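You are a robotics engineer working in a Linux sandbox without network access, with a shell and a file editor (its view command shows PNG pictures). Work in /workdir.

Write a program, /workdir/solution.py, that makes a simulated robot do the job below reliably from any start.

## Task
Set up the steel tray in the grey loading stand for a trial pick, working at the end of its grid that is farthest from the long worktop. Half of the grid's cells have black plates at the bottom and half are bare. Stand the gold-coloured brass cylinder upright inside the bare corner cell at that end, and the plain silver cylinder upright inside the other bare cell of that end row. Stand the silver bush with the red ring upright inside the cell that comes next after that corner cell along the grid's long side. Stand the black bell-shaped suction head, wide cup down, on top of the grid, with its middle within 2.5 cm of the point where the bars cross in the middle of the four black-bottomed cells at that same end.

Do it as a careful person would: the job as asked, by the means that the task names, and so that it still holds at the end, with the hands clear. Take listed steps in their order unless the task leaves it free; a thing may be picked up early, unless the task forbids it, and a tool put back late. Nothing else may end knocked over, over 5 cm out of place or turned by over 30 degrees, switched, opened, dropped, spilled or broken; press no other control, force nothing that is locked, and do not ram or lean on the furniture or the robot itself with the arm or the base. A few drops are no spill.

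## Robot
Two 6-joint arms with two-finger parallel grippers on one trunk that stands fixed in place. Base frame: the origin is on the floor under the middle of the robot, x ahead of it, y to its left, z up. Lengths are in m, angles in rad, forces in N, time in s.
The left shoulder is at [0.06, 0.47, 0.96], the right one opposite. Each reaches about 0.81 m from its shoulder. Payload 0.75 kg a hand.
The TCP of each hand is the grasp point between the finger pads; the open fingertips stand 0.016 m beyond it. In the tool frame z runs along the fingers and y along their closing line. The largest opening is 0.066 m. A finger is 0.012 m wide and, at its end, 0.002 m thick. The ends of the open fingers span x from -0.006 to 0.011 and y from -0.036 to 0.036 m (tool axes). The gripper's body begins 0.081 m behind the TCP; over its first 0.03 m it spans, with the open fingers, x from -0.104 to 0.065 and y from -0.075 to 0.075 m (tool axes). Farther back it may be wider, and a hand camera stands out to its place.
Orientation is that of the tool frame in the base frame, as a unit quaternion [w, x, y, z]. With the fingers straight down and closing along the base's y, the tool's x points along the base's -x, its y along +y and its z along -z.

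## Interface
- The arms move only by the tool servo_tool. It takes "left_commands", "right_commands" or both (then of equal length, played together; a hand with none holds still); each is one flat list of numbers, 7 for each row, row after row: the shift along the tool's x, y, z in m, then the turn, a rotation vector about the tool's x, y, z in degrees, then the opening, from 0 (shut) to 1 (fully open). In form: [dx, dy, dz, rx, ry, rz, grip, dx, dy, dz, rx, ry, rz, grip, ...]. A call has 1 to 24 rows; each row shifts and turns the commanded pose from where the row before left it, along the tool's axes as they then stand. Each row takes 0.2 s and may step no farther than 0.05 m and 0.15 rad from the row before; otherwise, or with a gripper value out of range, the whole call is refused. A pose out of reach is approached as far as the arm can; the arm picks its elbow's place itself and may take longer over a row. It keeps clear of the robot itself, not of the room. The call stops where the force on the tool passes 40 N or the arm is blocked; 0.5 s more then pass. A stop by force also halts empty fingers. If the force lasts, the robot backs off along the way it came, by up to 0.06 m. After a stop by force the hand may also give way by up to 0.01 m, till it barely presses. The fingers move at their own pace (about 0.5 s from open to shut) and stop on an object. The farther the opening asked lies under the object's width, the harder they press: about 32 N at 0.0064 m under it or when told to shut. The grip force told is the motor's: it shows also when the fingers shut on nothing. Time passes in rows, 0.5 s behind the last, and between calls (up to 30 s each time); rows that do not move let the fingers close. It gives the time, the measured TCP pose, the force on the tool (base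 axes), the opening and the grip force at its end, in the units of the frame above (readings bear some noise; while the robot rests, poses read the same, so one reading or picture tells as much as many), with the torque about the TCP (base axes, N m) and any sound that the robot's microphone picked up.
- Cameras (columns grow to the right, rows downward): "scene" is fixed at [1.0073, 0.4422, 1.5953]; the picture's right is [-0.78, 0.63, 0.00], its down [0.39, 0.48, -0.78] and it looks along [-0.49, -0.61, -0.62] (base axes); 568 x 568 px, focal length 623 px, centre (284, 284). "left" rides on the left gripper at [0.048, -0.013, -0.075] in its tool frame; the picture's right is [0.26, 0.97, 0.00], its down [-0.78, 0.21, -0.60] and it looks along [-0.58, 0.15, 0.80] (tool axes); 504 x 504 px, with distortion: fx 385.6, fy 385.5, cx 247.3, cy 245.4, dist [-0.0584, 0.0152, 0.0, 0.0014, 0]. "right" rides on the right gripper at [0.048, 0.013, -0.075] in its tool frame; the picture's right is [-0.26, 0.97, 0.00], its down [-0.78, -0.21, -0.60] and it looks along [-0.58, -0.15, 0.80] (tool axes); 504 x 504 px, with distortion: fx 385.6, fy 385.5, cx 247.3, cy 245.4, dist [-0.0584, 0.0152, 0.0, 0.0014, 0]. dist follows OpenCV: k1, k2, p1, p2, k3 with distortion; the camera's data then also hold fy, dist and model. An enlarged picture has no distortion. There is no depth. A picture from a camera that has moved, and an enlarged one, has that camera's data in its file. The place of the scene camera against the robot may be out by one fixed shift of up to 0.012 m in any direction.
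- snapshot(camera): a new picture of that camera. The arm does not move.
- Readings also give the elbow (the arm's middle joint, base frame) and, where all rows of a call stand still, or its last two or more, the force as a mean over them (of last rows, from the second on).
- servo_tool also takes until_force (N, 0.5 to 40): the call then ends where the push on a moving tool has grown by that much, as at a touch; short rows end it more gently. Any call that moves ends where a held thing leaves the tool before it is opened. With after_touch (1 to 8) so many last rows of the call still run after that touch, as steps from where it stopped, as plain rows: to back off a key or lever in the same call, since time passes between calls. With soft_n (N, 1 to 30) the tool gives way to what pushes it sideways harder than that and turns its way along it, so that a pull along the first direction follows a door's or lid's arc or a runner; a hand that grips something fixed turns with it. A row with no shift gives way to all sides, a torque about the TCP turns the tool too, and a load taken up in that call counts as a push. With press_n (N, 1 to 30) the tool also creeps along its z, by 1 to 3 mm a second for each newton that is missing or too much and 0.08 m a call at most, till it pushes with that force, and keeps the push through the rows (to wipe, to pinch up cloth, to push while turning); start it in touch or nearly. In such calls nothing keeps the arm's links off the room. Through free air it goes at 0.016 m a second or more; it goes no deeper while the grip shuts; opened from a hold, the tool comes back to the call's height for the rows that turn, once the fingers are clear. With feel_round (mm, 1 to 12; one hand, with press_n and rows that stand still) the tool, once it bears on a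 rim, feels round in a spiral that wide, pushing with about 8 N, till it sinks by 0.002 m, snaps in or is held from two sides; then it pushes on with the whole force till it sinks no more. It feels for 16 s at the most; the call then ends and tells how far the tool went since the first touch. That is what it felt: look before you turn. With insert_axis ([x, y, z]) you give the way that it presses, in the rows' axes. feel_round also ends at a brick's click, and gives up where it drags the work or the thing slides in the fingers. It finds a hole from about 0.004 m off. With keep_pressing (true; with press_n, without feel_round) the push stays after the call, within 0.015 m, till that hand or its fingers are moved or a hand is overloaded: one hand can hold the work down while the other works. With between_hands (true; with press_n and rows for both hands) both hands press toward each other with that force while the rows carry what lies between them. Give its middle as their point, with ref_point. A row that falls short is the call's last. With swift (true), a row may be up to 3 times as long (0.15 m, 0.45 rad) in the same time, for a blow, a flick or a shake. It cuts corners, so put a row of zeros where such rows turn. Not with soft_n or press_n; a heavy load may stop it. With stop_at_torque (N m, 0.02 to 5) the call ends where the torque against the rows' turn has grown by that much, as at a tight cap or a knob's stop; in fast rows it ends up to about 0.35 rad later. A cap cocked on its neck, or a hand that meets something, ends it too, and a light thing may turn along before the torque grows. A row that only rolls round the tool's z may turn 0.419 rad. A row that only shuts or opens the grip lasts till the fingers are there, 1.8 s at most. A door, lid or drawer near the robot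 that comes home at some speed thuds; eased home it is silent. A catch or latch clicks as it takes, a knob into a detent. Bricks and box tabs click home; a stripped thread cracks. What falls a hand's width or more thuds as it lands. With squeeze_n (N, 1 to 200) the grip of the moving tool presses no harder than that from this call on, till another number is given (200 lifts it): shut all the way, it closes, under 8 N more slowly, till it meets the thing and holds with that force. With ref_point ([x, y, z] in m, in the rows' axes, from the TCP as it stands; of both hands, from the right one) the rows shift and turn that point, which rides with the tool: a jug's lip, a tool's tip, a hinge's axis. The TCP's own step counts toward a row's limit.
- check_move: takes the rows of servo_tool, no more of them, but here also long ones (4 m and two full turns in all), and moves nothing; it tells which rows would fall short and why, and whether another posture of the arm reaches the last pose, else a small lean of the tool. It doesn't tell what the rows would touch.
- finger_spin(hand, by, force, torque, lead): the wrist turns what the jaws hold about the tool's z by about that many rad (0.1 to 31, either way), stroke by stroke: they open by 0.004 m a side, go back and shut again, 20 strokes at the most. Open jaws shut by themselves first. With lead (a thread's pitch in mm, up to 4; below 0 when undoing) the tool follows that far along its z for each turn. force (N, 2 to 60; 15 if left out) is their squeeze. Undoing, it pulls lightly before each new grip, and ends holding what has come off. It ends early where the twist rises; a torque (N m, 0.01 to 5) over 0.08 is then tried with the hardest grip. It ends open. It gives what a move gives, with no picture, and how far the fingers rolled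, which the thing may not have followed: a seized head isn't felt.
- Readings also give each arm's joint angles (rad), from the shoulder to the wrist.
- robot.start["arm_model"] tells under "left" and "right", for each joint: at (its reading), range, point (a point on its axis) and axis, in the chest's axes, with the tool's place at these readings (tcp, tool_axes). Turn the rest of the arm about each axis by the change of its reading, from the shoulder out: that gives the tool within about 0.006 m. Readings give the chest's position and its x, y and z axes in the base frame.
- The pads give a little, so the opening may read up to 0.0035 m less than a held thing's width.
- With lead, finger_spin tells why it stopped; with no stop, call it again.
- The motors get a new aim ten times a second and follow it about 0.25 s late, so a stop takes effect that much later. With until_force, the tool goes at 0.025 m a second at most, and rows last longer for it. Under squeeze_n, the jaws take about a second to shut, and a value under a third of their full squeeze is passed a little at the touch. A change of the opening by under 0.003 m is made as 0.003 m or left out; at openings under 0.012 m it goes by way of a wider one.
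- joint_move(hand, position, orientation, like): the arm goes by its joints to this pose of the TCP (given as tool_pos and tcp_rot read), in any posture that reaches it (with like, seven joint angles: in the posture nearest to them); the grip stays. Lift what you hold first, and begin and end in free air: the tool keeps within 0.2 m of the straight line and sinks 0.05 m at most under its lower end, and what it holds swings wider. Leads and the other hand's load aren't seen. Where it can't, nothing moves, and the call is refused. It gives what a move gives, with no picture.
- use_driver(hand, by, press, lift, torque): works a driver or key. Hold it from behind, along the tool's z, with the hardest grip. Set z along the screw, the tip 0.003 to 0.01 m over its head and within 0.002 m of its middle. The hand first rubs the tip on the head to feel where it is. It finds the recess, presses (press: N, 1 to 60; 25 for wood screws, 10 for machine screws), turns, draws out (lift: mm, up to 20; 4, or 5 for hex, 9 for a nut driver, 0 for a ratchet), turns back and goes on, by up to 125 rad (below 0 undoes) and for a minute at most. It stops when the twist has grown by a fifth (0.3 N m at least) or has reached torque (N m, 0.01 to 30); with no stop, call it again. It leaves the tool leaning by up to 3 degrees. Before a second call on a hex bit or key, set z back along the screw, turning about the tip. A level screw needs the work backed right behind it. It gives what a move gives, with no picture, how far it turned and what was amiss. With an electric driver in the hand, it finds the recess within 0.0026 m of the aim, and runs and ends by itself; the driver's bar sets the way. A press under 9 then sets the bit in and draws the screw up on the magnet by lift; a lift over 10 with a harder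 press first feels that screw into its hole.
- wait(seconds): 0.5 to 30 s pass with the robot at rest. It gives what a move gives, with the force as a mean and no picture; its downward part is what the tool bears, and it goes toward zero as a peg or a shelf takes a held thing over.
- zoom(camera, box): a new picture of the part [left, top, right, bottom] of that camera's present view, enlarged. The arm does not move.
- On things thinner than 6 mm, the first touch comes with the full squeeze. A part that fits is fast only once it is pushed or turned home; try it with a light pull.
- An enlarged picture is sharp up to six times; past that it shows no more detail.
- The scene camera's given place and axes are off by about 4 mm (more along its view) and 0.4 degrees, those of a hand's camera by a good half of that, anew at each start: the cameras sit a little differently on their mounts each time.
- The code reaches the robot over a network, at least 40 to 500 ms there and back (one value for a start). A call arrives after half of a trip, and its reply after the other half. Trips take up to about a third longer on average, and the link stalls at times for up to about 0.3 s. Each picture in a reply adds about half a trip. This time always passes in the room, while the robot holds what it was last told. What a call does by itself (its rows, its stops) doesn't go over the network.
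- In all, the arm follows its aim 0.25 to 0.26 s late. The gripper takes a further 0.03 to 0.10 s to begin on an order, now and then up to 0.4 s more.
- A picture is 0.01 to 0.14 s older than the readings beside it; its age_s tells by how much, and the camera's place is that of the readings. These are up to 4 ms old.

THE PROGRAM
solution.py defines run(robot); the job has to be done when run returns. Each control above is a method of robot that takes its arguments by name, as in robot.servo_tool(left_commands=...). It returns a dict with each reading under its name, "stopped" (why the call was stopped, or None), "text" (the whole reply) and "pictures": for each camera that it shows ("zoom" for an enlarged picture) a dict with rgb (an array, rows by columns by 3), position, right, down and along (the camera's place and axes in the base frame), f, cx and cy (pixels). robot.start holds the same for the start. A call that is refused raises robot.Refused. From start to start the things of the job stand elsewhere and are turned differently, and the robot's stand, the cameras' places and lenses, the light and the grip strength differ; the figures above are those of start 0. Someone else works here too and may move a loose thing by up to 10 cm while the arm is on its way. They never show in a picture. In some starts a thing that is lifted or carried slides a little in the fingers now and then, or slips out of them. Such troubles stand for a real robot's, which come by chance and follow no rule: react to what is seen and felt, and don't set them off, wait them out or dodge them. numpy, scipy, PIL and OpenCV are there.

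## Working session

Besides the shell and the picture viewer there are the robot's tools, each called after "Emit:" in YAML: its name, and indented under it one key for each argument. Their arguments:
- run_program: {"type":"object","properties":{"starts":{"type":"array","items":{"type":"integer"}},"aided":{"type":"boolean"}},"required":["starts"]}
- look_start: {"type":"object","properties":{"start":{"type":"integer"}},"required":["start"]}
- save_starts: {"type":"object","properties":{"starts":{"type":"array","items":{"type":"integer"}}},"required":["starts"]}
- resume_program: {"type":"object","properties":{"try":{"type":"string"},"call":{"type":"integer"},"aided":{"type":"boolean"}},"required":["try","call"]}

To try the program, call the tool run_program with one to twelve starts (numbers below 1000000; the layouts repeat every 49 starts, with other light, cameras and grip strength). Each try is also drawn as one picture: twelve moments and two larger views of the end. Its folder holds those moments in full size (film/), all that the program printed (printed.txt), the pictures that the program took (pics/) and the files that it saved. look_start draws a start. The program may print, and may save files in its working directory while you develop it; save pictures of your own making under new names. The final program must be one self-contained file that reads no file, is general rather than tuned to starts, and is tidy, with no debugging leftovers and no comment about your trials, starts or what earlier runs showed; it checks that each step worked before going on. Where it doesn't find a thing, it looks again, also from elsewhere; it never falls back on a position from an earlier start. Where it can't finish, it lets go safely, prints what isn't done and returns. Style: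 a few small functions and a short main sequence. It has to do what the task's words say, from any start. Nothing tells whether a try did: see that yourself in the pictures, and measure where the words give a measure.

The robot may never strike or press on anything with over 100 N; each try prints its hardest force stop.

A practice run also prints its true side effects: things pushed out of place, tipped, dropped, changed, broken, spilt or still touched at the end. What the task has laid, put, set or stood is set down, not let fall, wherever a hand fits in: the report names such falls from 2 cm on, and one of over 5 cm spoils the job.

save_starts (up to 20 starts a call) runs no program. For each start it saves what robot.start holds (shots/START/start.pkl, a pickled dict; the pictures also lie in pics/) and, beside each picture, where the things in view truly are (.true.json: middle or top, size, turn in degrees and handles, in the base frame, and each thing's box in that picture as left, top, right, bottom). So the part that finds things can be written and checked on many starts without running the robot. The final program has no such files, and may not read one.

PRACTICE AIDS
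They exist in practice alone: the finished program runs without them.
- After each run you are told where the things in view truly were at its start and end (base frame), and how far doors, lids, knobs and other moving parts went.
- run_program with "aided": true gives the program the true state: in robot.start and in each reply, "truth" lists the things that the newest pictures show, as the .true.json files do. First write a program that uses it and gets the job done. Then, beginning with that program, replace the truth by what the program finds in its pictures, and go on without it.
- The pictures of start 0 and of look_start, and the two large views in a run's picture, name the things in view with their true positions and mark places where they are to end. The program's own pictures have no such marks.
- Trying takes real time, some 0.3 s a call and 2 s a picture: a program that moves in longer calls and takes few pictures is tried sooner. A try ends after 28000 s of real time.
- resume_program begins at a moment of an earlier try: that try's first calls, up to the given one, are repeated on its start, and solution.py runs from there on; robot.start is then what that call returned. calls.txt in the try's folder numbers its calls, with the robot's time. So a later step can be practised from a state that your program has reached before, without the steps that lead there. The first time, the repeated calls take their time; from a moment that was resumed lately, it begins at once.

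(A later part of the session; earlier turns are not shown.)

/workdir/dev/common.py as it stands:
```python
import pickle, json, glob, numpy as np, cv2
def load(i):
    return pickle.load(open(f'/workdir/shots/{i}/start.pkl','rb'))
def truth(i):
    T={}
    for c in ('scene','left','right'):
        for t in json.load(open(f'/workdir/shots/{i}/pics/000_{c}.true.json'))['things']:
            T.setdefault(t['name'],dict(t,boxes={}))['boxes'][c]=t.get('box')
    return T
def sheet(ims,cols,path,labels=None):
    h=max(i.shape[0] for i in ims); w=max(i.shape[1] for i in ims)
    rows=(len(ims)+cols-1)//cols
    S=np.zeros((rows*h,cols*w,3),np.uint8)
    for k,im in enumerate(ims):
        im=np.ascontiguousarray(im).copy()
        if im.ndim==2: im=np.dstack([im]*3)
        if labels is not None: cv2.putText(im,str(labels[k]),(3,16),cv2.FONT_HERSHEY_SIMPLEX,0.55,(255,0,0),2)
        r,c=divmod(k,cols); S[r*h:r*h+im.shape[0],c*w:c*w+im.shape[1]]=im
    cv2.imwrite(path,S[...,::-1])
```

View /workdir/view/a.png

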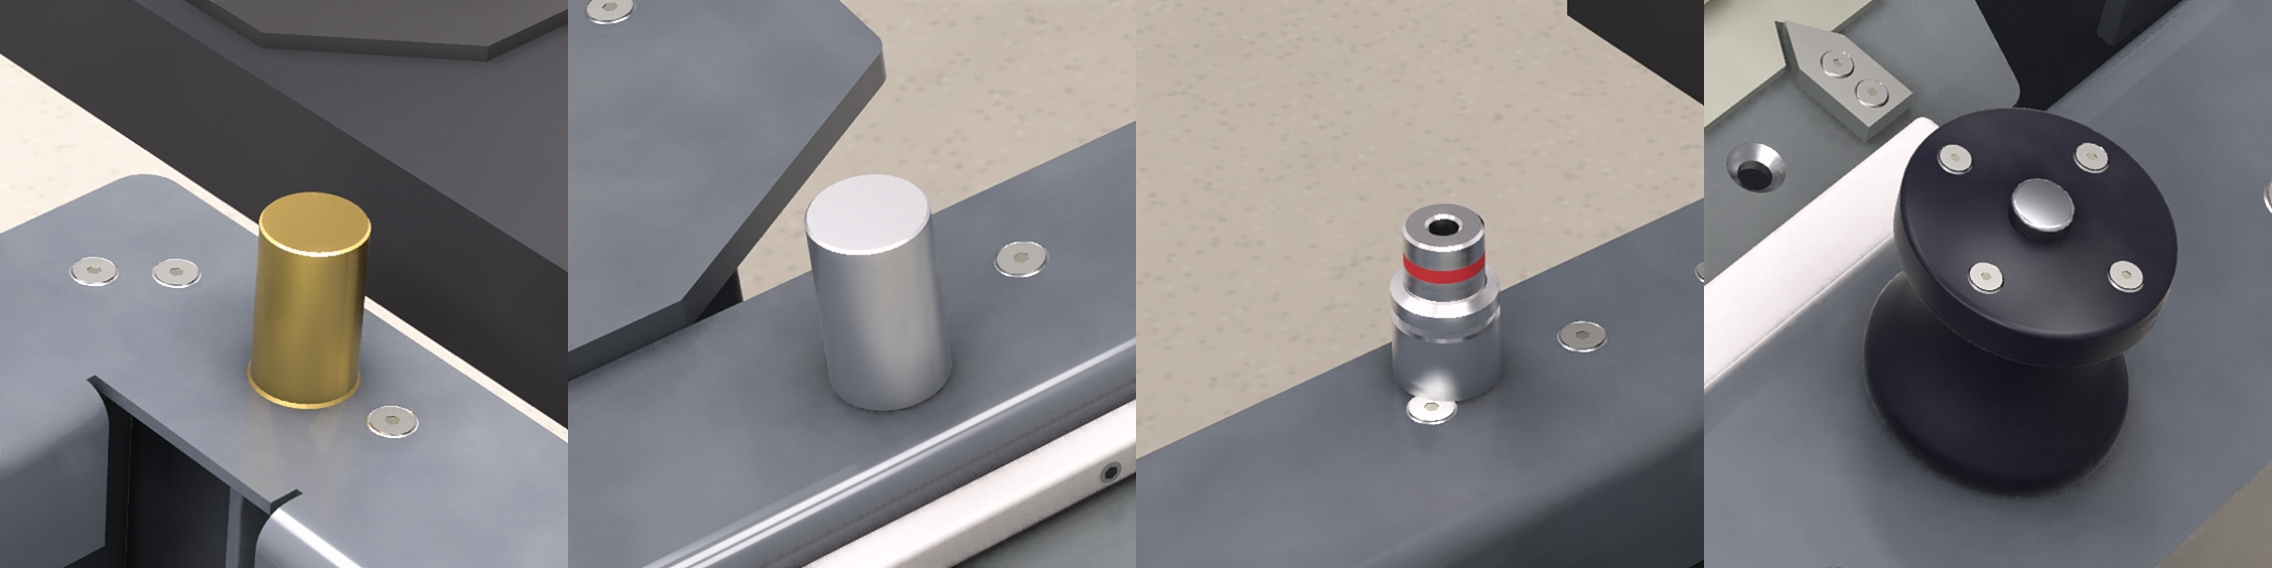

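View /workdir/runs/004_start0/film.png

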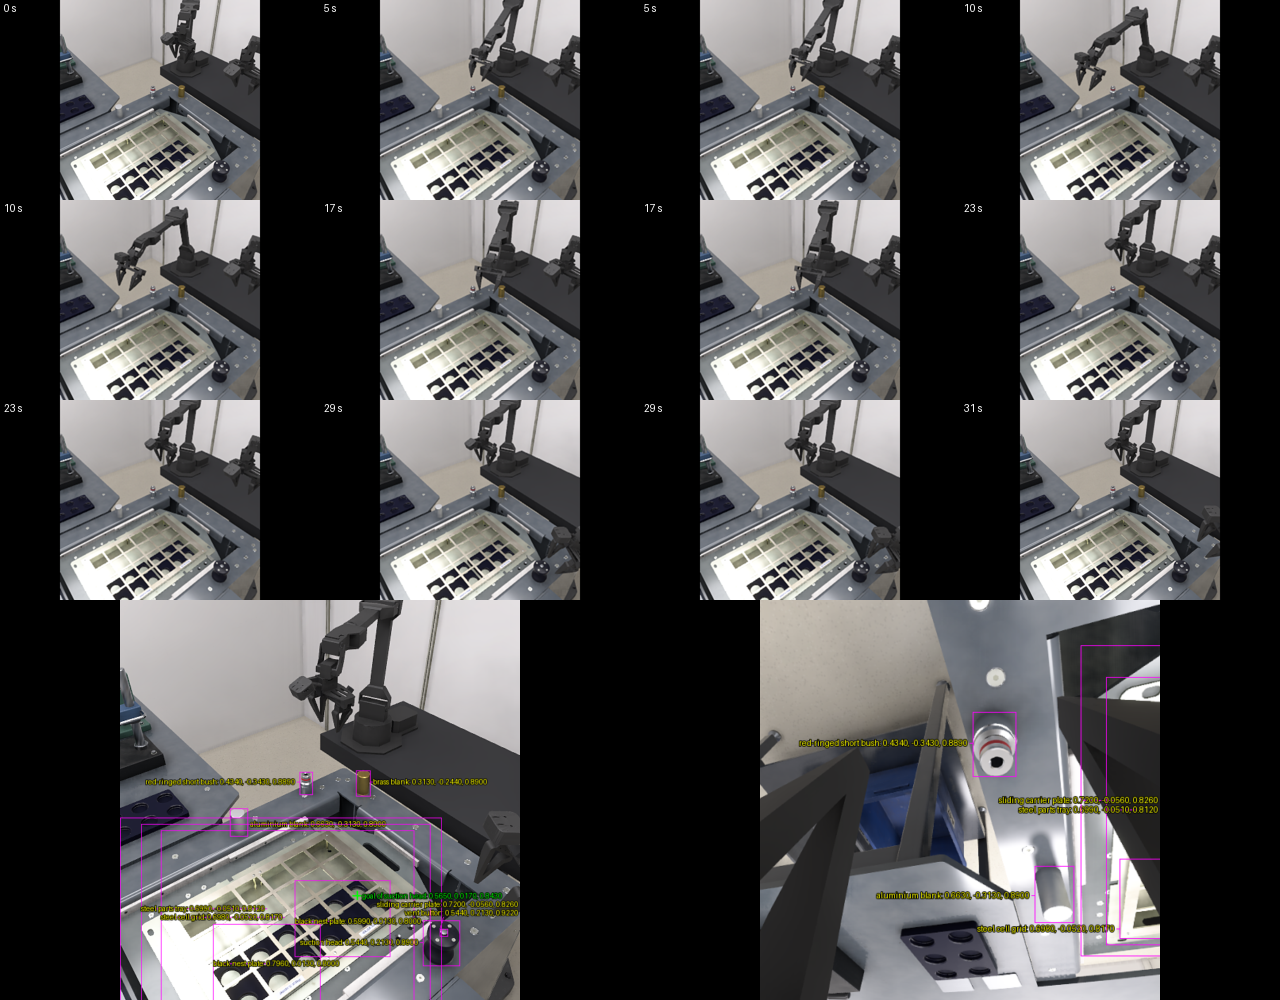

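```bash
cd /workdir; cat > solution.py <<'E'
import numpy as np, pickle
from scipy.spatial.transform import Rotation as Rot

def pose(r,h):
    q=r[h+'_tcp_rot']; return np.array(r[h+'_tool_pos']), Rot.from_quat([q[1],q[2],q[3],q[0]]).as_matrix()
def lean(az,tilt):
    return Rot.from_euler('z',az).as_matrix()@Rot.from_euler('y',np.pi-tilt).as_matrix()
def rows(p0,R0,p1,R1,g,step=0.03):
    w=Rot.from_matrix(R0.T@R1).as_rotvec()
    n=int(max(1,np.ceil(np.linalg.norm(p1-p0)/step),np.ceil(np.linalg.norm(w)/0.12)))
    n=min(n,24)
    out=[];R=R0
    for i in range(n):
        out+=[*(R.T@(p1-p0)/n),*np.degrees(w/n),g]
        R=R@Rot.from_rotvec(w/n).as_matrix()
    return [float(x) for x in out]
def proj(c,P):
    d=np.asarray(P)-c['position']; z=d@c['along']
    return np.array([c['cx']+c['f']*(d@c['right'])/z,c['cy']+c['f']*(d@c['down'])/z])
def run(robot):
    s=robot.start
    LOG=[]
    T={t['name']:t for t in s['truth']}
    sc=s['pictures']['scene']
    cmd={h:pose(s,h) for h in ('left','right')}
    grip={'left':1,'right':1}
    SH={'left':np.array([0.06,0.47,0.96]),'right':np.array([0.06,-0.47,0.96])}
    def go(h,p,R,g=None,step=0.03,**k):
        if g is not None: grip[h]=g
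        p=np.array(p,float)
        r=robot.servo_tool(**{h+'_commands':rows(*cmd[h],p,R,grip[h],step)},**k)
        cmd[h]=(p,R)
        if r['stopped']: print('STOP',r['stopped'])
        return r
    def fine(h,p,R,step=0.03,n=3):
        p=np.array(p,float)
        r=go(h,p,R,step=step)
        es=[]
        for i in range(n+1):
            pm,Rm=pose(r,h); e=p-pm; es.append((e*1000).round(1).tolist())
            if np.linalg.norm(e)<0.0015 or i==n: break
            r=go(h,cmd[h][0]+e,R)
        print('  fine',es)
        return r
    def snap(h,tag,n=None):
        r=robot.snapshot(camera=h); LOG.append((tag,r))
        for t in r['truth']: T[t['name']]=t
        if n and h!='scene':
            pm,Rm=pose(r,h)
            print(tag,'tcp',pm,'obj-tcp',((np.array(T[n]['centre'])-pm)*1000).round(1),'tilt',T[n]['tilt'],'w',r[h+'_gripper_width'],r[h+'_grip_force'],r[h+'_contact_force'], 'seen' if any(t['name']==n for t in r['truth']) else 'unseen')
        return r
    def zoom(P,half,tag):
        u=proj(sc,P)
        u=np.clip(u,half,568-half)
        r=robot.zoom(camera='scene',box=[int(u[0]-half),int(u[1]-half),int(u[0]+half),int(u[1]+half)]); LOG.append((tag,r))
    def az(h,p): return np.arctan2(p[1]-SH[h][1],p[0]-SH[h][0])
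    g=np.array(T['steel cell grid']['centre']); g[2]=0.795
    zoom(g+[-0.1,0,0.04],130,'grid')
    jobs=[('right','brass blank',g+[-0.166,-0.096,0],20,0.046),('right','aluminium blank',g+[-0.166,-0.031,0],33,0.046),('right','red-ringed short bush',g+[-0.099,-0.096,0],35,0.046),('left','suction head',g+[-0.133,0.069,0.045],33,0.03)]
    for h,n,goal,tilt,hz in jobs:
        tilt=np.radians(tilt)
        c=np.array(T[n]['centre']); R=lean(az(h,c),tilt)
        foot=np.array([c[0],c[1],0.86])
        tcp=foot+[0,0,hz]-R[:,2]*0.008
        back=R@np.array([0.048,0,-0.091]); back/=np.linalg.norm(back)
        go(h,tcp+back*0.08+[0,0,0.05],R,1)
        snap(h,n+' far',n)
        fine(h,tcp+back*0.06,R)
        snap(h,n+' near',n)
        fine(h,tcp,R,0.01)
        snap(h,n+' at',n)
        r=go(h,*cmd[h],0)
        snap(h,n+' shut',n)
        zoom(tcp+[0,0,0.03],70,n+' shut z')
        go(h,cmd[h][0]+[0,0,0.05],R,step=0.01)
        snap(h,n+' lifted',n)
        R2=lean(az(h,goal),tilt)
        tcp2=goal+[0,0,hz]-R2[:,2]*0.008
        hov=tcp2.copy(); hov[2]=tcp[2]+0.02
        go(h,hov+[0,0,0.02],R2,step=0.02)
        fine(h,hov,R2)
        snap(h,n+' hover',n)
        zoom(hov,70,n+' hover z')
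        for k in range(14):
            pm,_=pose(r,h)
            dz=0.03 if k==0 and h=='right' else 0.006
            r=go(h,cmd[h][0]-[0,0,dz],R2,step=0.006)
            pm,Rm=pose(r,h)
            print('   down',((cmd[h][0]-tcp2)*1000).round(1),((pm-tcp2)*1000).round(1),r[h+'_contact_force'],r[h+'_wrist_torque'])
            if pm[2]-cmd[h][0][2]>0.017: break
        snap(h,n+' down',n)
        w=r[h+'_gripper_width']
        r=go(h,*cmd[h],min(1,(w+0.012)/0.066))
        snap(h,n+' open',n)
        go(h,cmd[h][0]-R2[:,2]*0.05+[0,0,0.06],R2,step=0.01)
        go(h,*cmd[h],1)
        snap(h,n+' left',n)
        if n.startswith('red'): go(h,[0.35,-0.35,1.05],lean(0,0))
    pickle.dump(LOG,open('log.pkl','wb'))
E
```

```text
(no output)
```

Emit:
run_program:
  starts: [2]
  aided: true

```text
start 2: the program crashed; ended at 2 s after 3 calls; force stops 0; side effects: none; picture: runs/005_start2/film.png
truly, at the start (base frame, m): red-ringed short bush middle [0.445, -0.296, 0.889], turned 58.0 degrees; second outer open grid cell top [0.599, -0.098, 0.795], turned 90.0 degrees; aluminium blank middle [0.583, -0.301, 0.89], turned 106.0 degrees; first inner open grid cell top [0.532, -0.033, 0.795], turned 90.0 degrees; brass blank middle [0.35, -0.233, 0.89], turned 175.0 degrees; first outer open grid cell top [0.532, -0.098, 0.795], turned 90.0 degrees; suction head middle [0.535, 0.265, 0.89], turned 37.0 degrees; steel cell grid middle [0.698, -0.002, 0.817], turned 90.0 degrees; vent button middle [0.535, 0.265, 0.922], slid to -0.0 (shut 0.0, open 0.003); black nest plate middle [0.599, 0.063, 0.8], turned 90.0 degrees
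truly, at the end (base frame, m): red-ringed short bush middle [0.445, -0.296, 0.889], turned 58.0 degrees; second outer open grid cell top [0.599, -0.098, 0.795], turned 90.0 degrees; aluminium blank middle [0.583, -0.301, 0.89], turned 106.0 degrees; first inner open grid cell top [0.532, -0.033, 0.795], turned 90.0 degrees; brass blank middle [0.35, -0.233, 0.89], turned 175.0 degrees; first outer open grid cell top [0.532, -0.098, 0.795], turned 90.0 degrees; suction head middle [0.535, 0.265, 0.89], turned 37.0 degrees; steel cell grid middle [0.698, -0.002, 0.817], turned 90.0 degrees; vent button middle [0.535, 0.265, 0.922], slid to -0.0 (shut 0.0, open 0.003); black nest plate middle [0.599, 0.063, 0.8], turned 90.0 degrees
truly, parts that move: vent button slides from 0 (shut) to 3 (open) mm: -0 at the start, -0 to -0 on the way, -0 at the end
Traceback (most recent call last):
  File "solution.py", line 67, in run
    snap(h,n+' far',n)
    ~~~~^^^^^^^^^^^^^^
  File "solution.py", line 49, in snap
    pm,Rm=pose(r,h)
          ~~~~^^^^^
  File "solution.py", line 5, in pose
    q=r[h+'_tcp_rot']; return np.array(r[h+'_tool_pos']), Rot.from_quat([q[1],q[2],q[3],q[0]]).as_matrix()
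      ~^^^^^^^^^^^^^^
KeyError: 'right_tcp_rot'
```

```bash
cd /workdir; python3 - <<'E'
s=open('solution.py').read()
s=s.replace("""        cmd[h]=(p,R)
        if r['stopped']""","""        cmd[h]=(p,R); LAST.clear(); LAST.update(r)
        if r['stopped']""")
s=s.replace("    LOG=[]\n","    LOG=[]; LAST={}\n")
s=s.replace("""r=robot.snapshot(camera=h); LOG.append((tag,r))""","""r=robot.snapshot(camera=h)
        if len(LOG)==1: print(list(r),r['text'])
        r=dict(LAST,**r); LOG.append((tag,r))""")
open('solution.py','w').write(s)
E
```

```text
(no output)
```

Emit:
run_program:
  starts: [2]
  aided: true

```text
start 2: the program ran to its end; ended at 147 s after 154 calls; force stops 0; side effects: none; picture: runs/006_start2/film.png
truly, at the start (base frame, m): red-ringed short bush middle [0.445, -0.296, 0.889], turned 58.0 degrees; second outer open grid cell top [0.599, -0.098, 0.795], turned 90.0 degrees; aluminium blank middle [0.583, -0.301, 0.89], turned 106.0 degrees; first inner open grid cell top [0.532, -0.033, 0.795], turned 90.0 degrees; brass blank middle [0.35, -0.233, 0.89], turned 175.0 degrees; first outer open grid cell top [0.532, -0.098, 0.795], turned 90.0 degrees; suction head middle [0.535, 0.265, 0.89], turned 37.0 degrees; steel cell grid middle [0.698, -0.002, 0.817], turned 90.0 degrees; vent button middle [0.535, 0.265, 0.922], slid to -0.0 (shut 0.0, open 0.003); black nest plate middle [0.599, 0.063, 0.8], turned 90.0 degrees
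truly, at the end (base frame, m): red-ringed short bush middle [0.601, -0.096, 0.824], turned 64.0 degrees; second outer open grid cell top [0.599, -0.098, 0.795], turned 90.0 degrees; aluminium blank middle [0.535, -0.027, 0.825], turned 132.0 degrees; first inner open grid cell top [0.532, -0.033, 0.795], turned 90.0 degrees; brass blank middle [0.532, -0.098, 0.825], turned 175.0 degrees; first outer open grid cell top [0.532, -0.098, 0.795], turned 90.0 degrees; suction head middle [0.567, 0.065, 0.87], turned 22.0 degrees; steel cell grid middle [0.696, -0.005, 0.817], turned 90.0 degrees; vent button middle [0.567, 0.065, 0.902], slid to -0.0 (shut 0.0, open 0.003); black nest plate middle [0.599, 0.063, 0.8], turned 90.0 degrees; steel parts tray middle [0.699, -0.001, 0.812], turned 90.0 degrees; sliding carrier plate middle [0.72, -0.006, 0.826], slid to 0.0 (shut 0.0, open 0.24); black nest plate middle [0.796, 0.063, 0.8], turned 90.0 degrees
truly, parts that move: vent button slides from 0 (shut) to 3 (open) mm: -0 at the start, -0 to -0 on the way, -0 at the end; sliding carrier plate slides from 0 (shut) to 240 (open) mm: 0 at the start, 0 to 0 on the way, 0 at the end
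01]
   down [-1.  -2.5 -7.8] [ 1.3 -1.  -0.8] [4.2, 3.0, 5.9] [-0.23, 0.39, 0.01]
   down [ -1.   -2.5 -13.8] [ 2.3 -0.2 -1. ] [-16.8, -12.7, 8.8] [-0.25, 0.28, 0.07]
   down [ -1.   -2.5 -19.8] [ 4.1  0.7 -1.2] [-9.5, -4.9, 11.2] [-0.3, 0.34, 0.02]
red-ringed short bush down tcp [ 0.5993 -0.0999  0.8464] obj-tcp [  1.7   3.9 -22.4] tilt 0 w 0.0339 20.7 [-9.5, -4.9, 11.2] seen
red-ringed short bush open tcp [ 0.5998 -0.1005  0.8468] obj-tcp [  1.2   4.5 -22.8] tilt 0 w 0.0441 0.1 [2.7, 2.7, 1.7] seen
red-ringed short bush left tcp [ 0.5708 -0.1195  0.9081] obj-tcp [ 30.2  23.5 -84.1] tilt 0 w 0.066 0.0 [13.4, 9.2, -4.8] seen
suction head far tcp [0.4672 0.2932 0.9818] obj-tcp [ 67.8 -28.2 -91.8] tilt 0 w 0.066 0.1 [11.2, -6.1, 2.0] seen
  fine [[-1.1, 0.1, -7.1], [-0.4, -0.1, 0.6]]
suction head near tcp [0.4833 0.2876 0.9254] obj-tcp [ 51.7 -22.6 -35.4] tilt 0 w 0.066 0.0 [2.2, -1.4, 7.0] seen
  fine [[3.1, -1.8, -1.3], [-0.7, 1.1, 0.0]]
suction head at tcp [0.5317 0.2656 0.8967] obj-tcp [ 3.3 -0.6 -6.7] tilt 0 w 0.066 0.2 [-13.7, 6.8, -0.7] seen
suction head shut tcp [0.5321 0.2653 0.8968] obj-tcp [ 2.9 -0.3 -6.8] tilt 0 w 0.051 20.9 [-11.0, 5.4, 2.9] seen
suction head lifted tcp [0.5315 0.2649 0.9269] obj-tcp [ 3.5  0.1 -6.9] tilt 2 w 0.051 20.7 [-0.3, 0.1, -9.7] seen
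  fine [[-1.0, 0.0, -5.1], [-0.0, -0.2, 0.9]]
suction head hover tcp [0.5616 0.0699 0.9158] obj-tcp [ 3.4 -1.9 -6.8] tilt 4 w 0.051 20.3 [5.2, -2.3, 4.7] seen
   down [-1.   0.  28.9] [ 0.5 -0.4 34.9] [4.5, -2.2, 5.5] [0.27, 0.37, -0.02]
   down [-1.   0.  22.9] [ 0.2 -1.3 28.4] [4.4, -2.4, 4.4] [0.23, 0.39, 0.02]
   down [-1.   0.  16.9] [-0.1 -0.9 22.8] [4.7, -3.4, 4.8] [0.26, 0.39, 0.0]
   down [-1.   0.  10.9] [-0.2 -1.1 15.6] [4.2, -2.5, 4.0] [0.21, 0.39, -0.01]
   down [-1.   0.   4.9] [-1.2 -1.  10.3] [1.8, -1.4, 4.2] [0.29, 0.37, -0.01]
   down [-1.   0.  -1.1] [-0.7 -1.2  5.2] [1.5, 0.1, 4.8] [0.3, 0.39, -0.01]
   down [-1.   0.  -7.1] [ 0.4 -2.2  1.2] [7.4, -6.5, 7.2] [0.3, 0.39, -0.02]
   down [ -1.    0.  -13.1] [ 1.5 -3.   0.5] [9.6, -7.4, 8.5] [0.29, 0.34, -0.05]
   down [ -1.    0.  -19.1] [ 2.5 -3.2  0.1] [6.2, -3.3, 10.8] [0.27, 0.52, 0.02]
suction head down tcp [0.5641 0.0665 0.8768] obj-tcp [ 1.9 -0.5 -6.8] tilt 1 w 0.051 21.6 [6.2, -3.3, 10.8] seen
suction head open tcp [0.5617 0.0687 0.8651] obj-tcp [ 5.3 -3.7  4.9] tilt 0 w 0.063 0.0 [3.3, -3.0, 4.5] seen
suction head left tcp [0.5378 0.086  0.9424] obj-tcp [ 29.2 -21.  -72.4] tilt 0 w 0.066 0.0 [6.0, -4.9, -4.7] seen
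```

```bash
cd /workdir; cut -c1-200 runs/006_start2/printed.txt | head -62; cd dev; python3 -c "
from common import *
L=pickle.load(open('../runs/006_start2/log.pkl','rb'))
sel=[(t,list(r['pictures'].values())[0]['rgb']) for t,r in L if t.split()[-1] in ('near','shut','hover','left')]
sheet([s[1] for s in sel],4,'../view/a.png',[s[0] for s in sel])
"
```

```text
['stopped', 'text', 'taken', 'truth', 'pictures'] taken
brass blank far tcp [ 0.3022 -0.2713  1.0162] obj-tcp [  47.8   38.3 -126.2] tilt 0 w 0.066 0.0 [9.1, 8.1, 4.3] seen
  fine [[0.4, -1.1, -7.0], [-0.8, 0.8, 1.2], [0.1, 1.2, 2.4], [1.4, 1.2, 2.9]]
brass blank near tcp [ 0.3121 -0.2641  0.9509] obj-tcp [ 37.9  31.1 -60.9] tilt 0 w 0.066 0.1 [-4.3, -5.2, -2.8] seen
  fine [[4.3, 3.8, -1.0], [-0.5, 0.1, 0.9]]
brass blank at tcp [ 0.3484 -0.2348  0.9126] obj-tcp [  1.6   1.8 -22.6] tilt 0 w 0.066 0.2 [-10.4, -6.8, 1.2] seen
brass blank shut tcp [ 0.3499 -0.2346  0.9127] obj-tcp [  0.1   1.6 -22.7] tilt 0 w 0.0345 20.9 [-9.9, -8.0, 0.5] seen
brass blank lifted tcp [ 0.348  -0.2334  0.9461] obj-tcp [  0.    0.4 -22.1] tilt 2 w 0.0345 21.1 [0.9, 2.9, -15.2] seen
  fine [[-0.3, -1.3, 1.8], [0.8, 0.5, 5.8], [1.6, 1.0, 5.2], [1.1, 0.6, -1.6]]
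brass blank hover tcp [ 0.5288 -0.1003  0.9351] obj-tcp [ -0.8   0.3 -23.1] tilt 2 w 0.0345 20.9 [-18.3, -15.0, -10.3] seen
   down [ 2.   0.2 67.9] [ 0.8 -0.2 67.3] [2.9, 2.7, 2.5] [-0.32, 0.3, 0.0]
   down [ 2.   0.2 61.9] [ 1.3 -0.  60.6] [3.0, 2.4, 2.2] [-0.29, 0.37, 0.05]
   down [ 2.   0.2 55.9] [ 1.2 -0.2 54.3] [2.7, 2.7, 1.8] [-0.32, 0.27, -0.03]
   down [ 2.   0.2 49.9] [ 0.9 -0.5 48.6] [2.7, 2.8, 1.9] [-0.33, 0.33, -0.03]
   down [ 2.   0.2 43.9] [ 1.3 -0.2 42.7] [2.9, 2.0, 1.7] [-0.3, 0.33, -0.02]
   down [ 2.   0.2 37.9] [ 1.8 -0.  36.5] [2.2, 2.1, 2.2] [-0.34, 0.33, 0.04]
   down [ 2.   0.2 31.9] [ 1.4 -0.5 31.8] [2.9, 2.9, 1.9] [-0.29, 0.31, 0.01]
   down [ 2.   0.2 25.9] [ 2.3  0.2 26.5] [3.4, 1.9, 2.0] [-0.33, 0.31, -0.01]
   down [ 2.   0.2 19.9] [ 1.  -0.7 19.8] [2.7, 2.4, 1.6] [-0.33, 0.33, -0.03]
   down [ 2.   0.2 13.9] [ 0.8 -0.7 13.4] [2.7, 2.6, 2.6] [-0.35, 0.34, -0.02]
   down [2.  0.2 7.9] [ 1.4 -0.4  7.3] [2.8, 2.4, 1.7] [-0.32, 0.33, 0.01]
   down [2.  0.2 1.9] [ 1.8 -0.2  1.5] [1.2, 0.9, 1.8] [-0.3, 0.27, -0.03]
   down [ 2.   0.2 -4.1] [ 3.   0.5 -0.6] [2.0, 0.8, 6.4] [-0.36, 0.31, 0.02]
   down [  2.    0.2 -10.1] [ 4.2  1.5 -0.5] [1.3, 0.5, 8.4] [-0.47, 0.43, -0.08]
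brass blank down tcp [ 0.5341 -0.0982  0.848 ] obj-tcp [ -1.1   1.2 -23. ] tilt 0 w 0.0345 20.8 [1.3, 0.5, 8.4] seen
brass blank open tcp [ 0.5332 -0.0983  0.848 ] obj-tcp [ -0.2   1.3 -23. ] tilt 0 w 0.0465 0.1 [-5.6, -4.2, -0.7] seen
brass blank left tcp [ 0.5149 -0.1108  0.9214] obj-tcp [ 18.1  13.8 -96.4] tilt 0 w 0.066 0.0 [-0.6, 0.7, -8.4] seen
aluminium blank far tcp [ 0.5143 -0.3215  0.9893] obj-tcp [ 68.7  20.5 -99.3] tilt 0 w 0.066 0.1 [16.7, 5.9, 1.0] seen
  fine [[-0.5, -0.6, -6.4], [0.3, -0.4, 0.5]]
aluminium blank near tcp [ 0.5287 -0.318   0.9415] obj-tcp [ 54.3  17.  -51.5] tilt 0 w 0.066 0.1 [2.2, 1.8, 6.8] seen
  fine [[3.3, 0.5, -1.5], [0.1, -0.4, -1.0]]
aluminium blank at tcp [ 0.5788 -0.3019  0.9137] obj-tcp [  4.2   0.9 -23.7] tilt 0 w 0.066 0.1 [-16.5, -4.6, -1.3] seen
aluminium blank shut tcp [ 0.5798 -0.3017  0.9144] obj-tcp [  3.2   1.7 -24.4] tilt 0 w 0.0345 21.1 [-6.2, -1.5, 3.7] seen
aluminium blank lifted tcp [ 0.5786 -0.3018  0.9377] obj-tcp [  2.4   1.8 -23.7] tilt 3 w 0.0345 21.1 [0.1, 1.1, -10.2] seen
  fine [[-0.6, 0.1, -4.8], [-0.6, 0.2, 1.1]]
aluminium blank hover tcp [ 0.5294 -0.0362  0.9316] obj-tcp [  1.6   3.2 -23.6] tilt 1 w 0.0342 20.9 [3.2, 2.9, 5.5] seen
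   down [-0.6  0.1 50.2] [ 0.3 -0.4 54.4] [2.3, 2.8, 4.7] [-0.37, 0.3, -0.02]
   down [-0.6  0.1 44.2] [ 0.5 -0.3 48.5] [3.5, 2.4, 4.4] [-0.35, 0.35, 0.02]
   down [-0.6  0.1 38.2] [-0.4 -0.2 42.2] [3.7, 2.2, 4.8] [-0.28, 0.32, 0.02]
   down [-0.6  0.1 32.2] [ 0.1  0.4 37.2] [3.1, 2.2, 4.8] [-0.29, 0.33, 0.0]
   down [-0.6  0.1 26.2] [ 0.3  0.7 30.8] [3.6, 2.9, 4.2] [-0.27, 0.38, 0.02]
   down [-0.6  0.1 20.2] [ 0.3  0.7 23.9] [2.9, 1.7, 4.7] [-0.31, 0.32, -0.04]
   down [-0.6  0.1 14.2] [ 0.6  0.9 17.9] [1.4, 1.8, 4.8] [-0.31, 0.3, -0.02]
   down [-0.6  0.1  8.2] [ 0.7  0.8 12.6] [3.3, 2.6, 3.8] [-0.28, 0.32, -0.03]
   down [-0.6  0.1  2.2] [0.6 0.9 6.2] [0.7, 2.4, 4.8] [-0.34, 0.34, -0.01]
   down [-0.6  0.1 -3.8] [1.3 1.4 1.1] [2.1, -0.2, 5.1] [-0.27, 0.35, 0.03]
   down [-0.6  0.1 -9.8] [2.5 2.4 1.1] [3.2, 2.1, 8.5] [-0.37, 0.41, 0.04]
   down [ -0.6   0.1 -15.8] [4.  3.5 0.7] [3.5, 1.7, 11.3] [-0.26, 0.41, 0.02]
   down [ -0.6   0.1 -21.8] [5.1 4.8 0.6] [-3.4, -3.1, 14.6] [-0.36, 0.42, 0.0]
aluminium blank down tcp [ 0.5339 -0.0312  0.8483] obj-tcp [  1.1   4.2 -23.3] tilt 0 w 0.0342 20.7 [-3.4, -3.1, 14.6] seen
aluminium blank open tcp [ 0.5346 -0.0326  0.8478] obj-tcp [  1.4   5.6 -22.8] tilt 0 w 0.0462 0.1 [-11.2, -10.4, -1.1] seen
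aluminium blank left tcp [ 0.5088 -0.0547  0.9094] obj-tcp [ 26.2  27.7 -84.4] tilt 0 w 0.066 0.1 [11.3, 8.7, -5.4] seen
red-ringed short bush far tcp [ 0.3791 -0.3259  0.9967] obj-tcp [  65.9   29.9 -107.7] tilt 0 w 0.066 0.0 [11.2, 5.3, -0.3] seen
  fine [[-0.2, -1.0, -7.4], [-0.8, -1.1, 0.4]]
red-ringed short bush near tcp [ 0.393  -0.3188  0.9396] obj-tcp [ 52.   22.8 -50.6] tilt 0 w 0.066 0.1 [0.4, 1.2, 7.8] seen
  fine [[3.7, 1.5, -2.2], [-0.9, -0.7, 0.8]]
red-ringed short bush at tcp [ 0.4417 -0.2972  0.9118] obj-tcp [  3.3   1.2 -22.8] tilt 0 w 0.066 0.0 [-11.9, -6.0, 1.2] seen
red-ringed short bush shut tcp [ 0.4423 -0.2956  0.9117] obj-tcp [  2.7   2.6 -22.7] tilt 0 w 0.0339 21.8 [-12.0, -4.7, 0.0] seen
red-ringed short bush lifted tcp [ 0.4432 -0.2969  0.948 ] obj-tcp [  1.8   1.9 -22. ] tilt 1 w 0.0339 21.4 [0.8, 0.4, -11.3] seen
  fine [[-1.4, -2.3, -4.4], [0.0, -0.3, 3.4], [0.3, 0.1, 4.3], [1.4, 1.2, 5.2]]
red-ringed short bush hover tcp [ 0.5938 -0.1018  0.9274] obj-tcp [  1.2   1.8 -22.4] tilt 0 w 0.0339 21.9 [-16.2, -10.4, -5.3] seen
   down [-1.  -2.5 58.2] [-0.  -0.8 62.2] [3.3, 1.8, 5.0] [-0.29, 0.35, 0.03]
```

View /workdir/view/a.png

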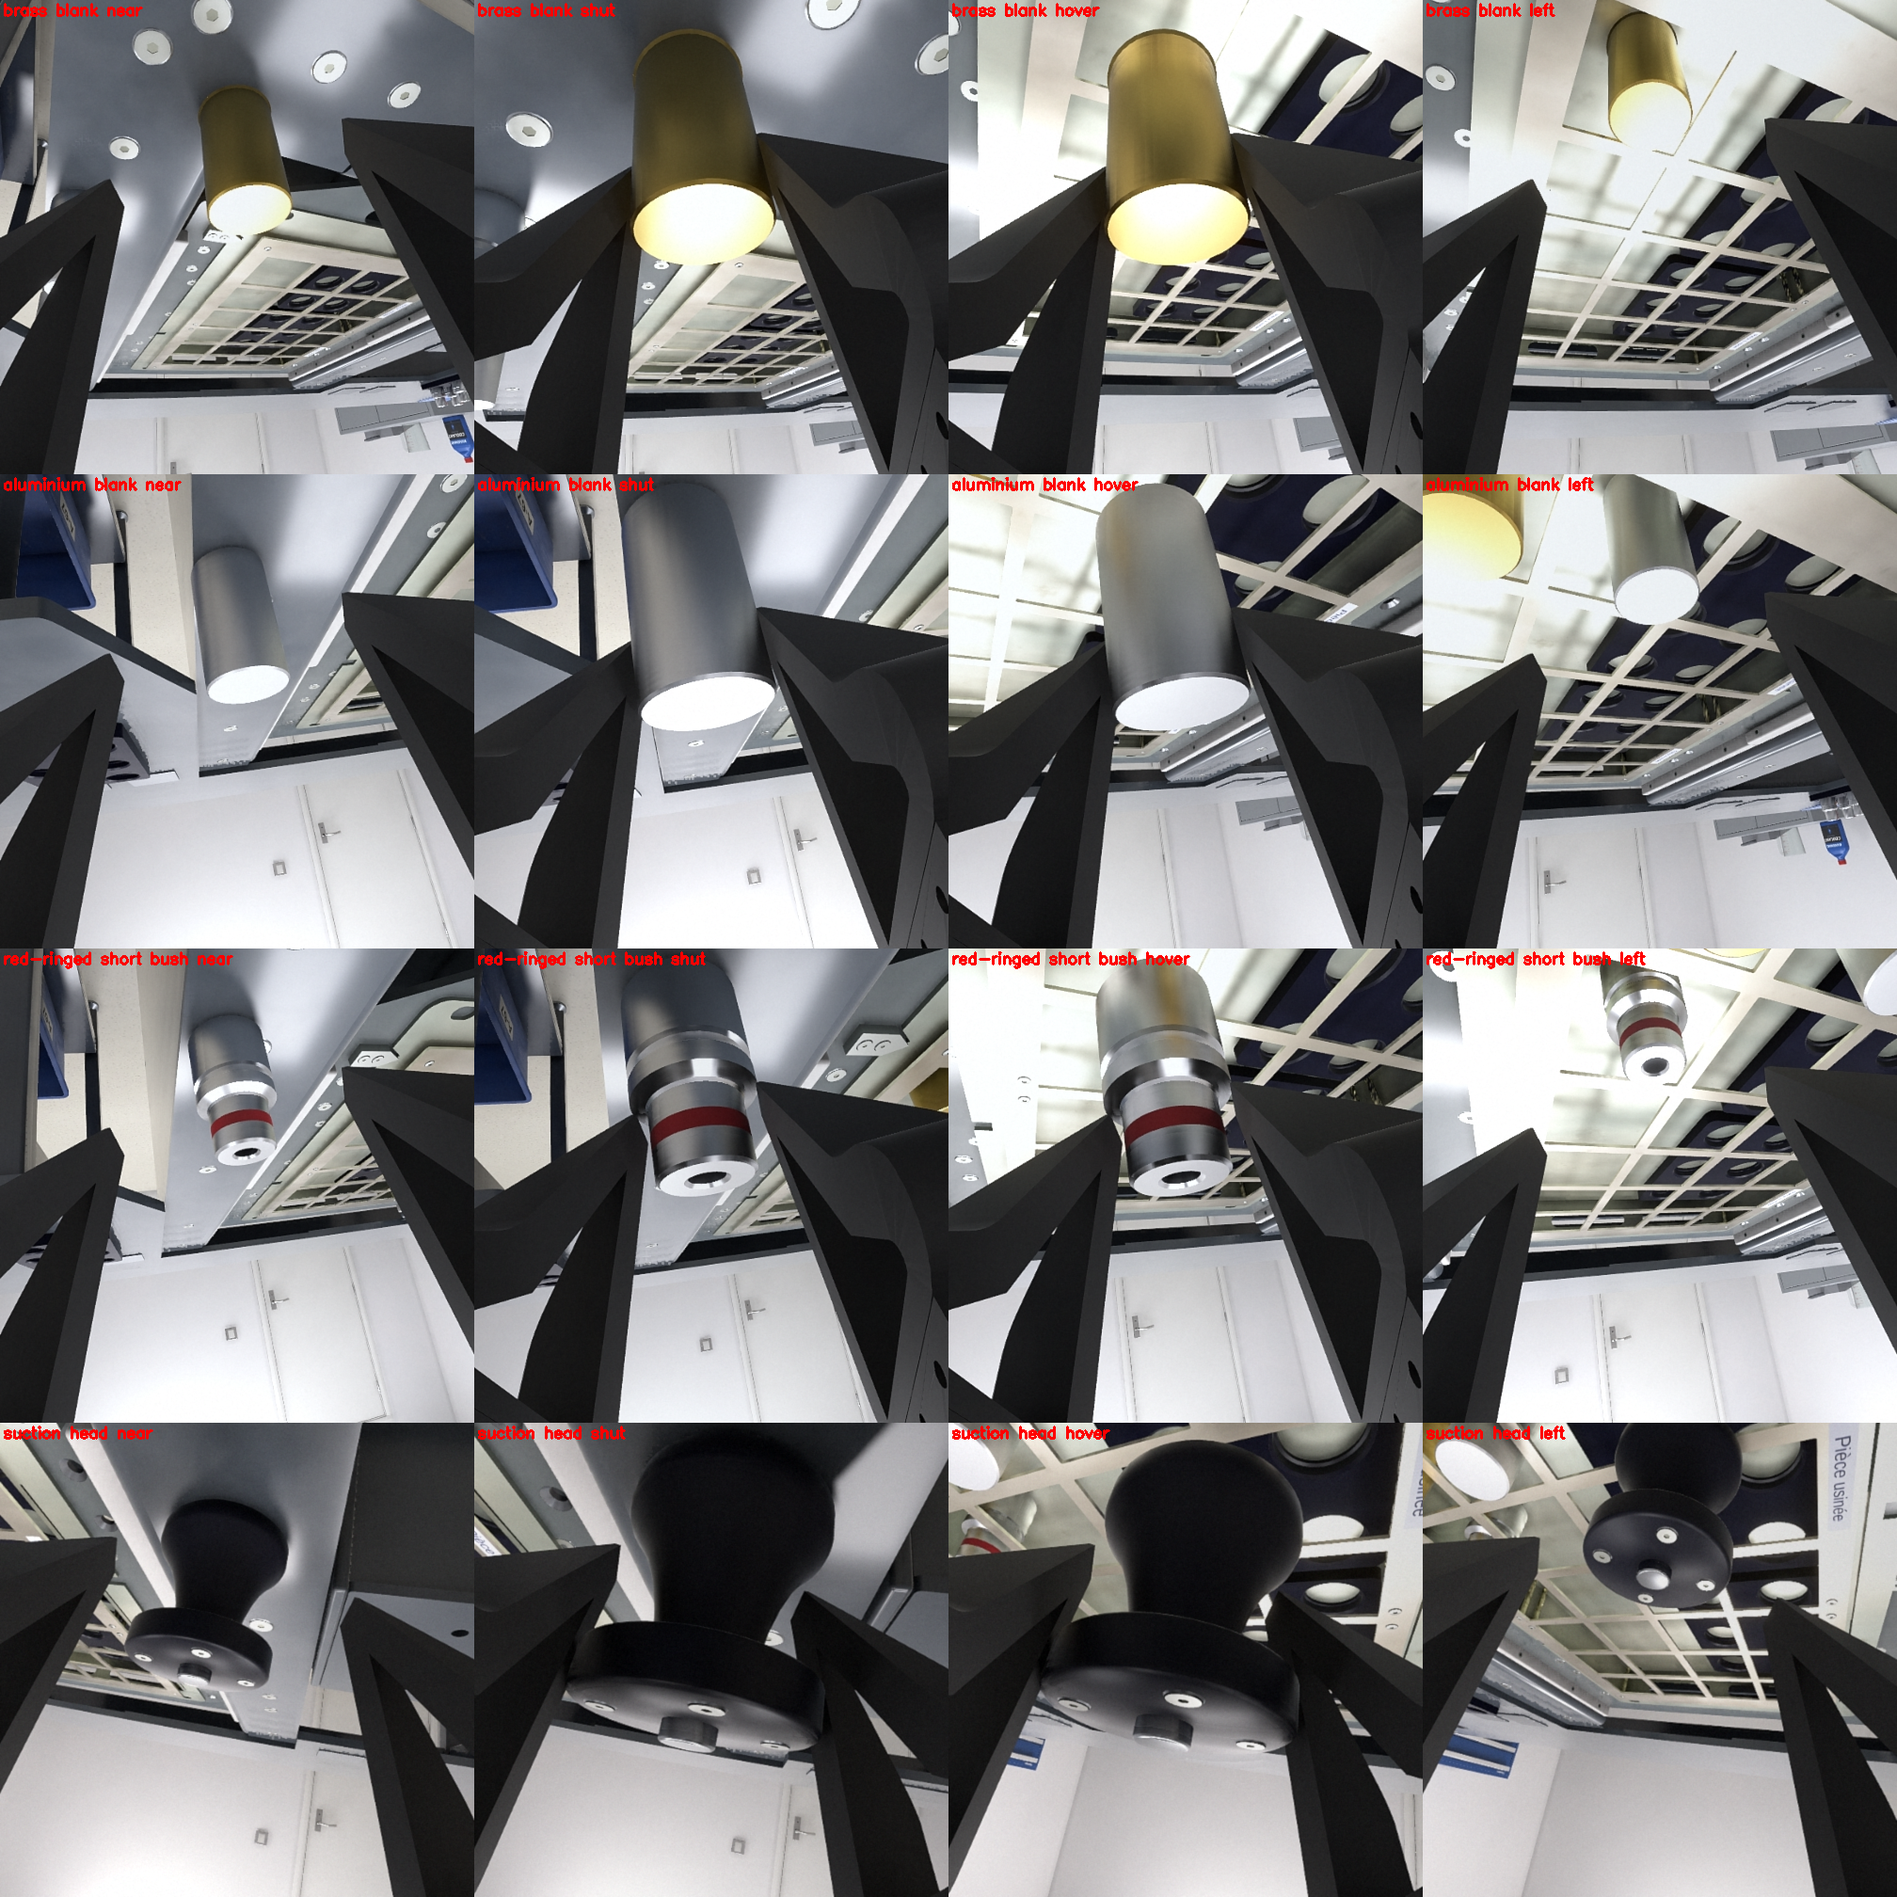

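```bash
cd /workdir/dev; python3 -c "
from common import *
L=pickle.load(open('../runs/006_start2/log.pkl','rb'))
last=None
for t,r in L:
    for x in r['truth']:
        if x['name']=='steel cell grid' and x['centre']!=last: last=x['centre']; print(t,last,x['yaw'])
sel=[(t,list(r['pictures'].values())[0]['rgb']) for t,r in L if t in ('grid','aluminium blank shut z','red-ringed short bush hover z')]
sheet([s[1] for s in sel],3,'../view/a.png',[s[0] for s in sel])
print({k:v for k,v in L[0][1]['pictures']['zoom'].items() if k!='rgb'})
"
```

```text
grid [0.698, -0.002, 0.817] 90.0
brass blank down [0.698, -0.001, 0.817] 90.0
brass blank left [0.696, -0.003, 0.817] 90.0
aluminium blank open [0.696, -0.002, 0.817] 90.0
aluminium blank left [0.696, -0.005, 0.817] 90.0
red-ringed short bush open [0.696, -0.004, 0.817] 90.0
red-ringed short bush left [0.696, -0.005, 0.817] 90.0
{'position': array([0.9772, 0.3519, 1.7159]), 'right': array([-0.6914,  0.7224,  0.    ]), 'down': array([ 0.5356,  0.5126, -0.6711]), 'along': array([-0.4849, -0.464 , -0.7413]), 'f': 1420.7, 'cx': 275.3, 'cy': -8.7, 'age_s': 0.069}
```

View /workdir/view/a.png

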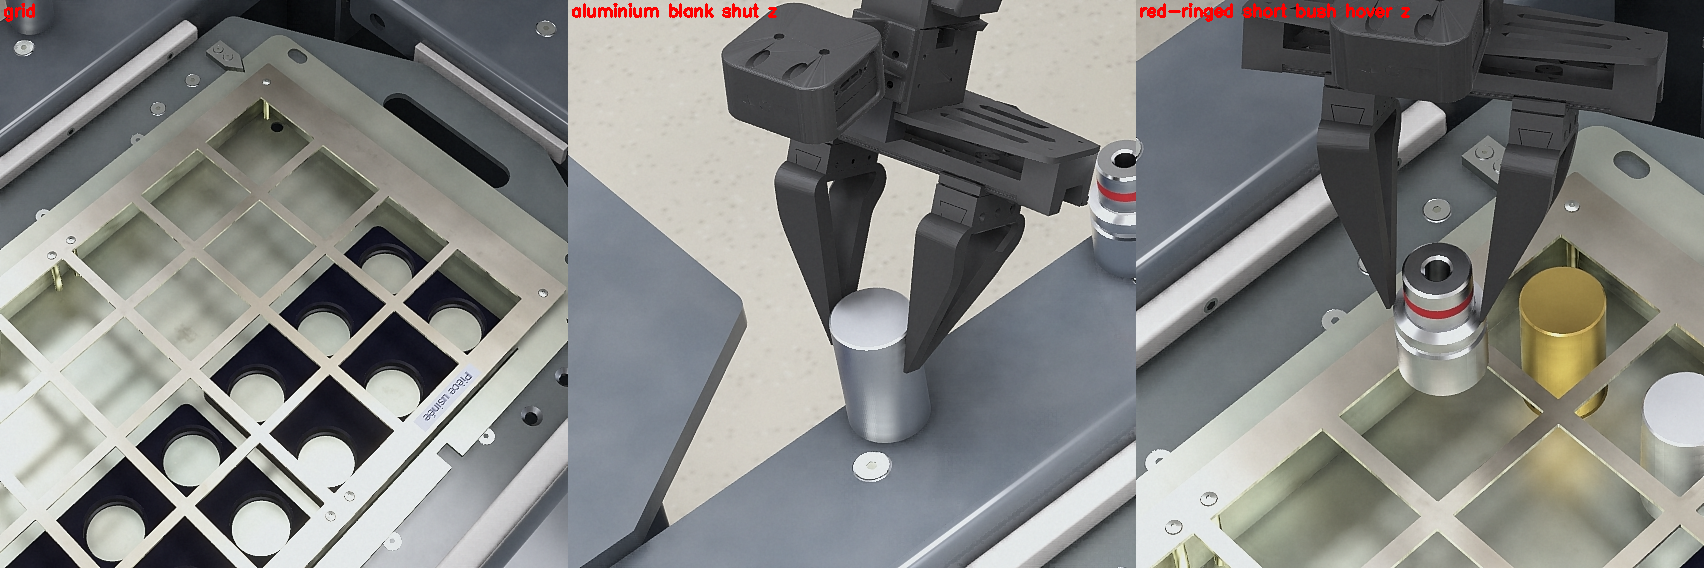

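```bash
cd /workdir/dev; cat >> common.py <<'E'
def proj(c,P):
    d=np.asarray(P,float)-c['position']; z=d@c['along']
    x=(d@c['right'])/z; y=(d@c['down'])/z
    if c.get('dist') is not None:
        k1,k2,p1,p2,k3=c['dist']; r2=x*x+y*y; g=1+k1*r2+k2*r2*r2
        x,y=x*g+2*p1*x*y+p2*(r2+2*x*x), y*g+p1*(r2+2*y*y)+2*p2*x*y
    return np.stack([c['cx']+c['f']*x,c['cy']+c.get('fy',c['f'])*y],-1)
def rect(c,x0,x1,y0,y1,z,res):
    X,Y=np.meshgrid(np.arange(x0,x1,res),np.arange(y0,y1,res))
    uv=proj(c,np.stack([X,Y,np.full_like(X,z)],-1)).astype(np.float32)-0.5
    return cv2.remap(c['rgb'],uv[...,0],uv[...,1],cv2.INTER_CUBIC)
E
python3 -c "
from common import *
L=pickle.load(open('../runs/006_start2/log.pkl','rb'))
c=L[0][1]['pictures']['zoom']
a=rect(c,0.698-0.26,0.698+0.26,-0.002-0.17,-0.002+0.17,0.84,0.0005)
c2=load(4)['pictures']['scene']
b=rect(c2,0.698-0.26,0.698+0.26,-0.002-0.17,-0.002+0.17,0.84,0.0005)
for im in (a,b):
  for k in range(0,1040,100): cv2.line(im,(k+20,0),(k+20,8),(255,0,0),1)
  for k in range(0,680,100): cv2.line(im,(0,k+40),(8,k+40),(255,0,0),1)
sheet([a,b],2,'../view/a.png')
"
```

```text
(no output)
```

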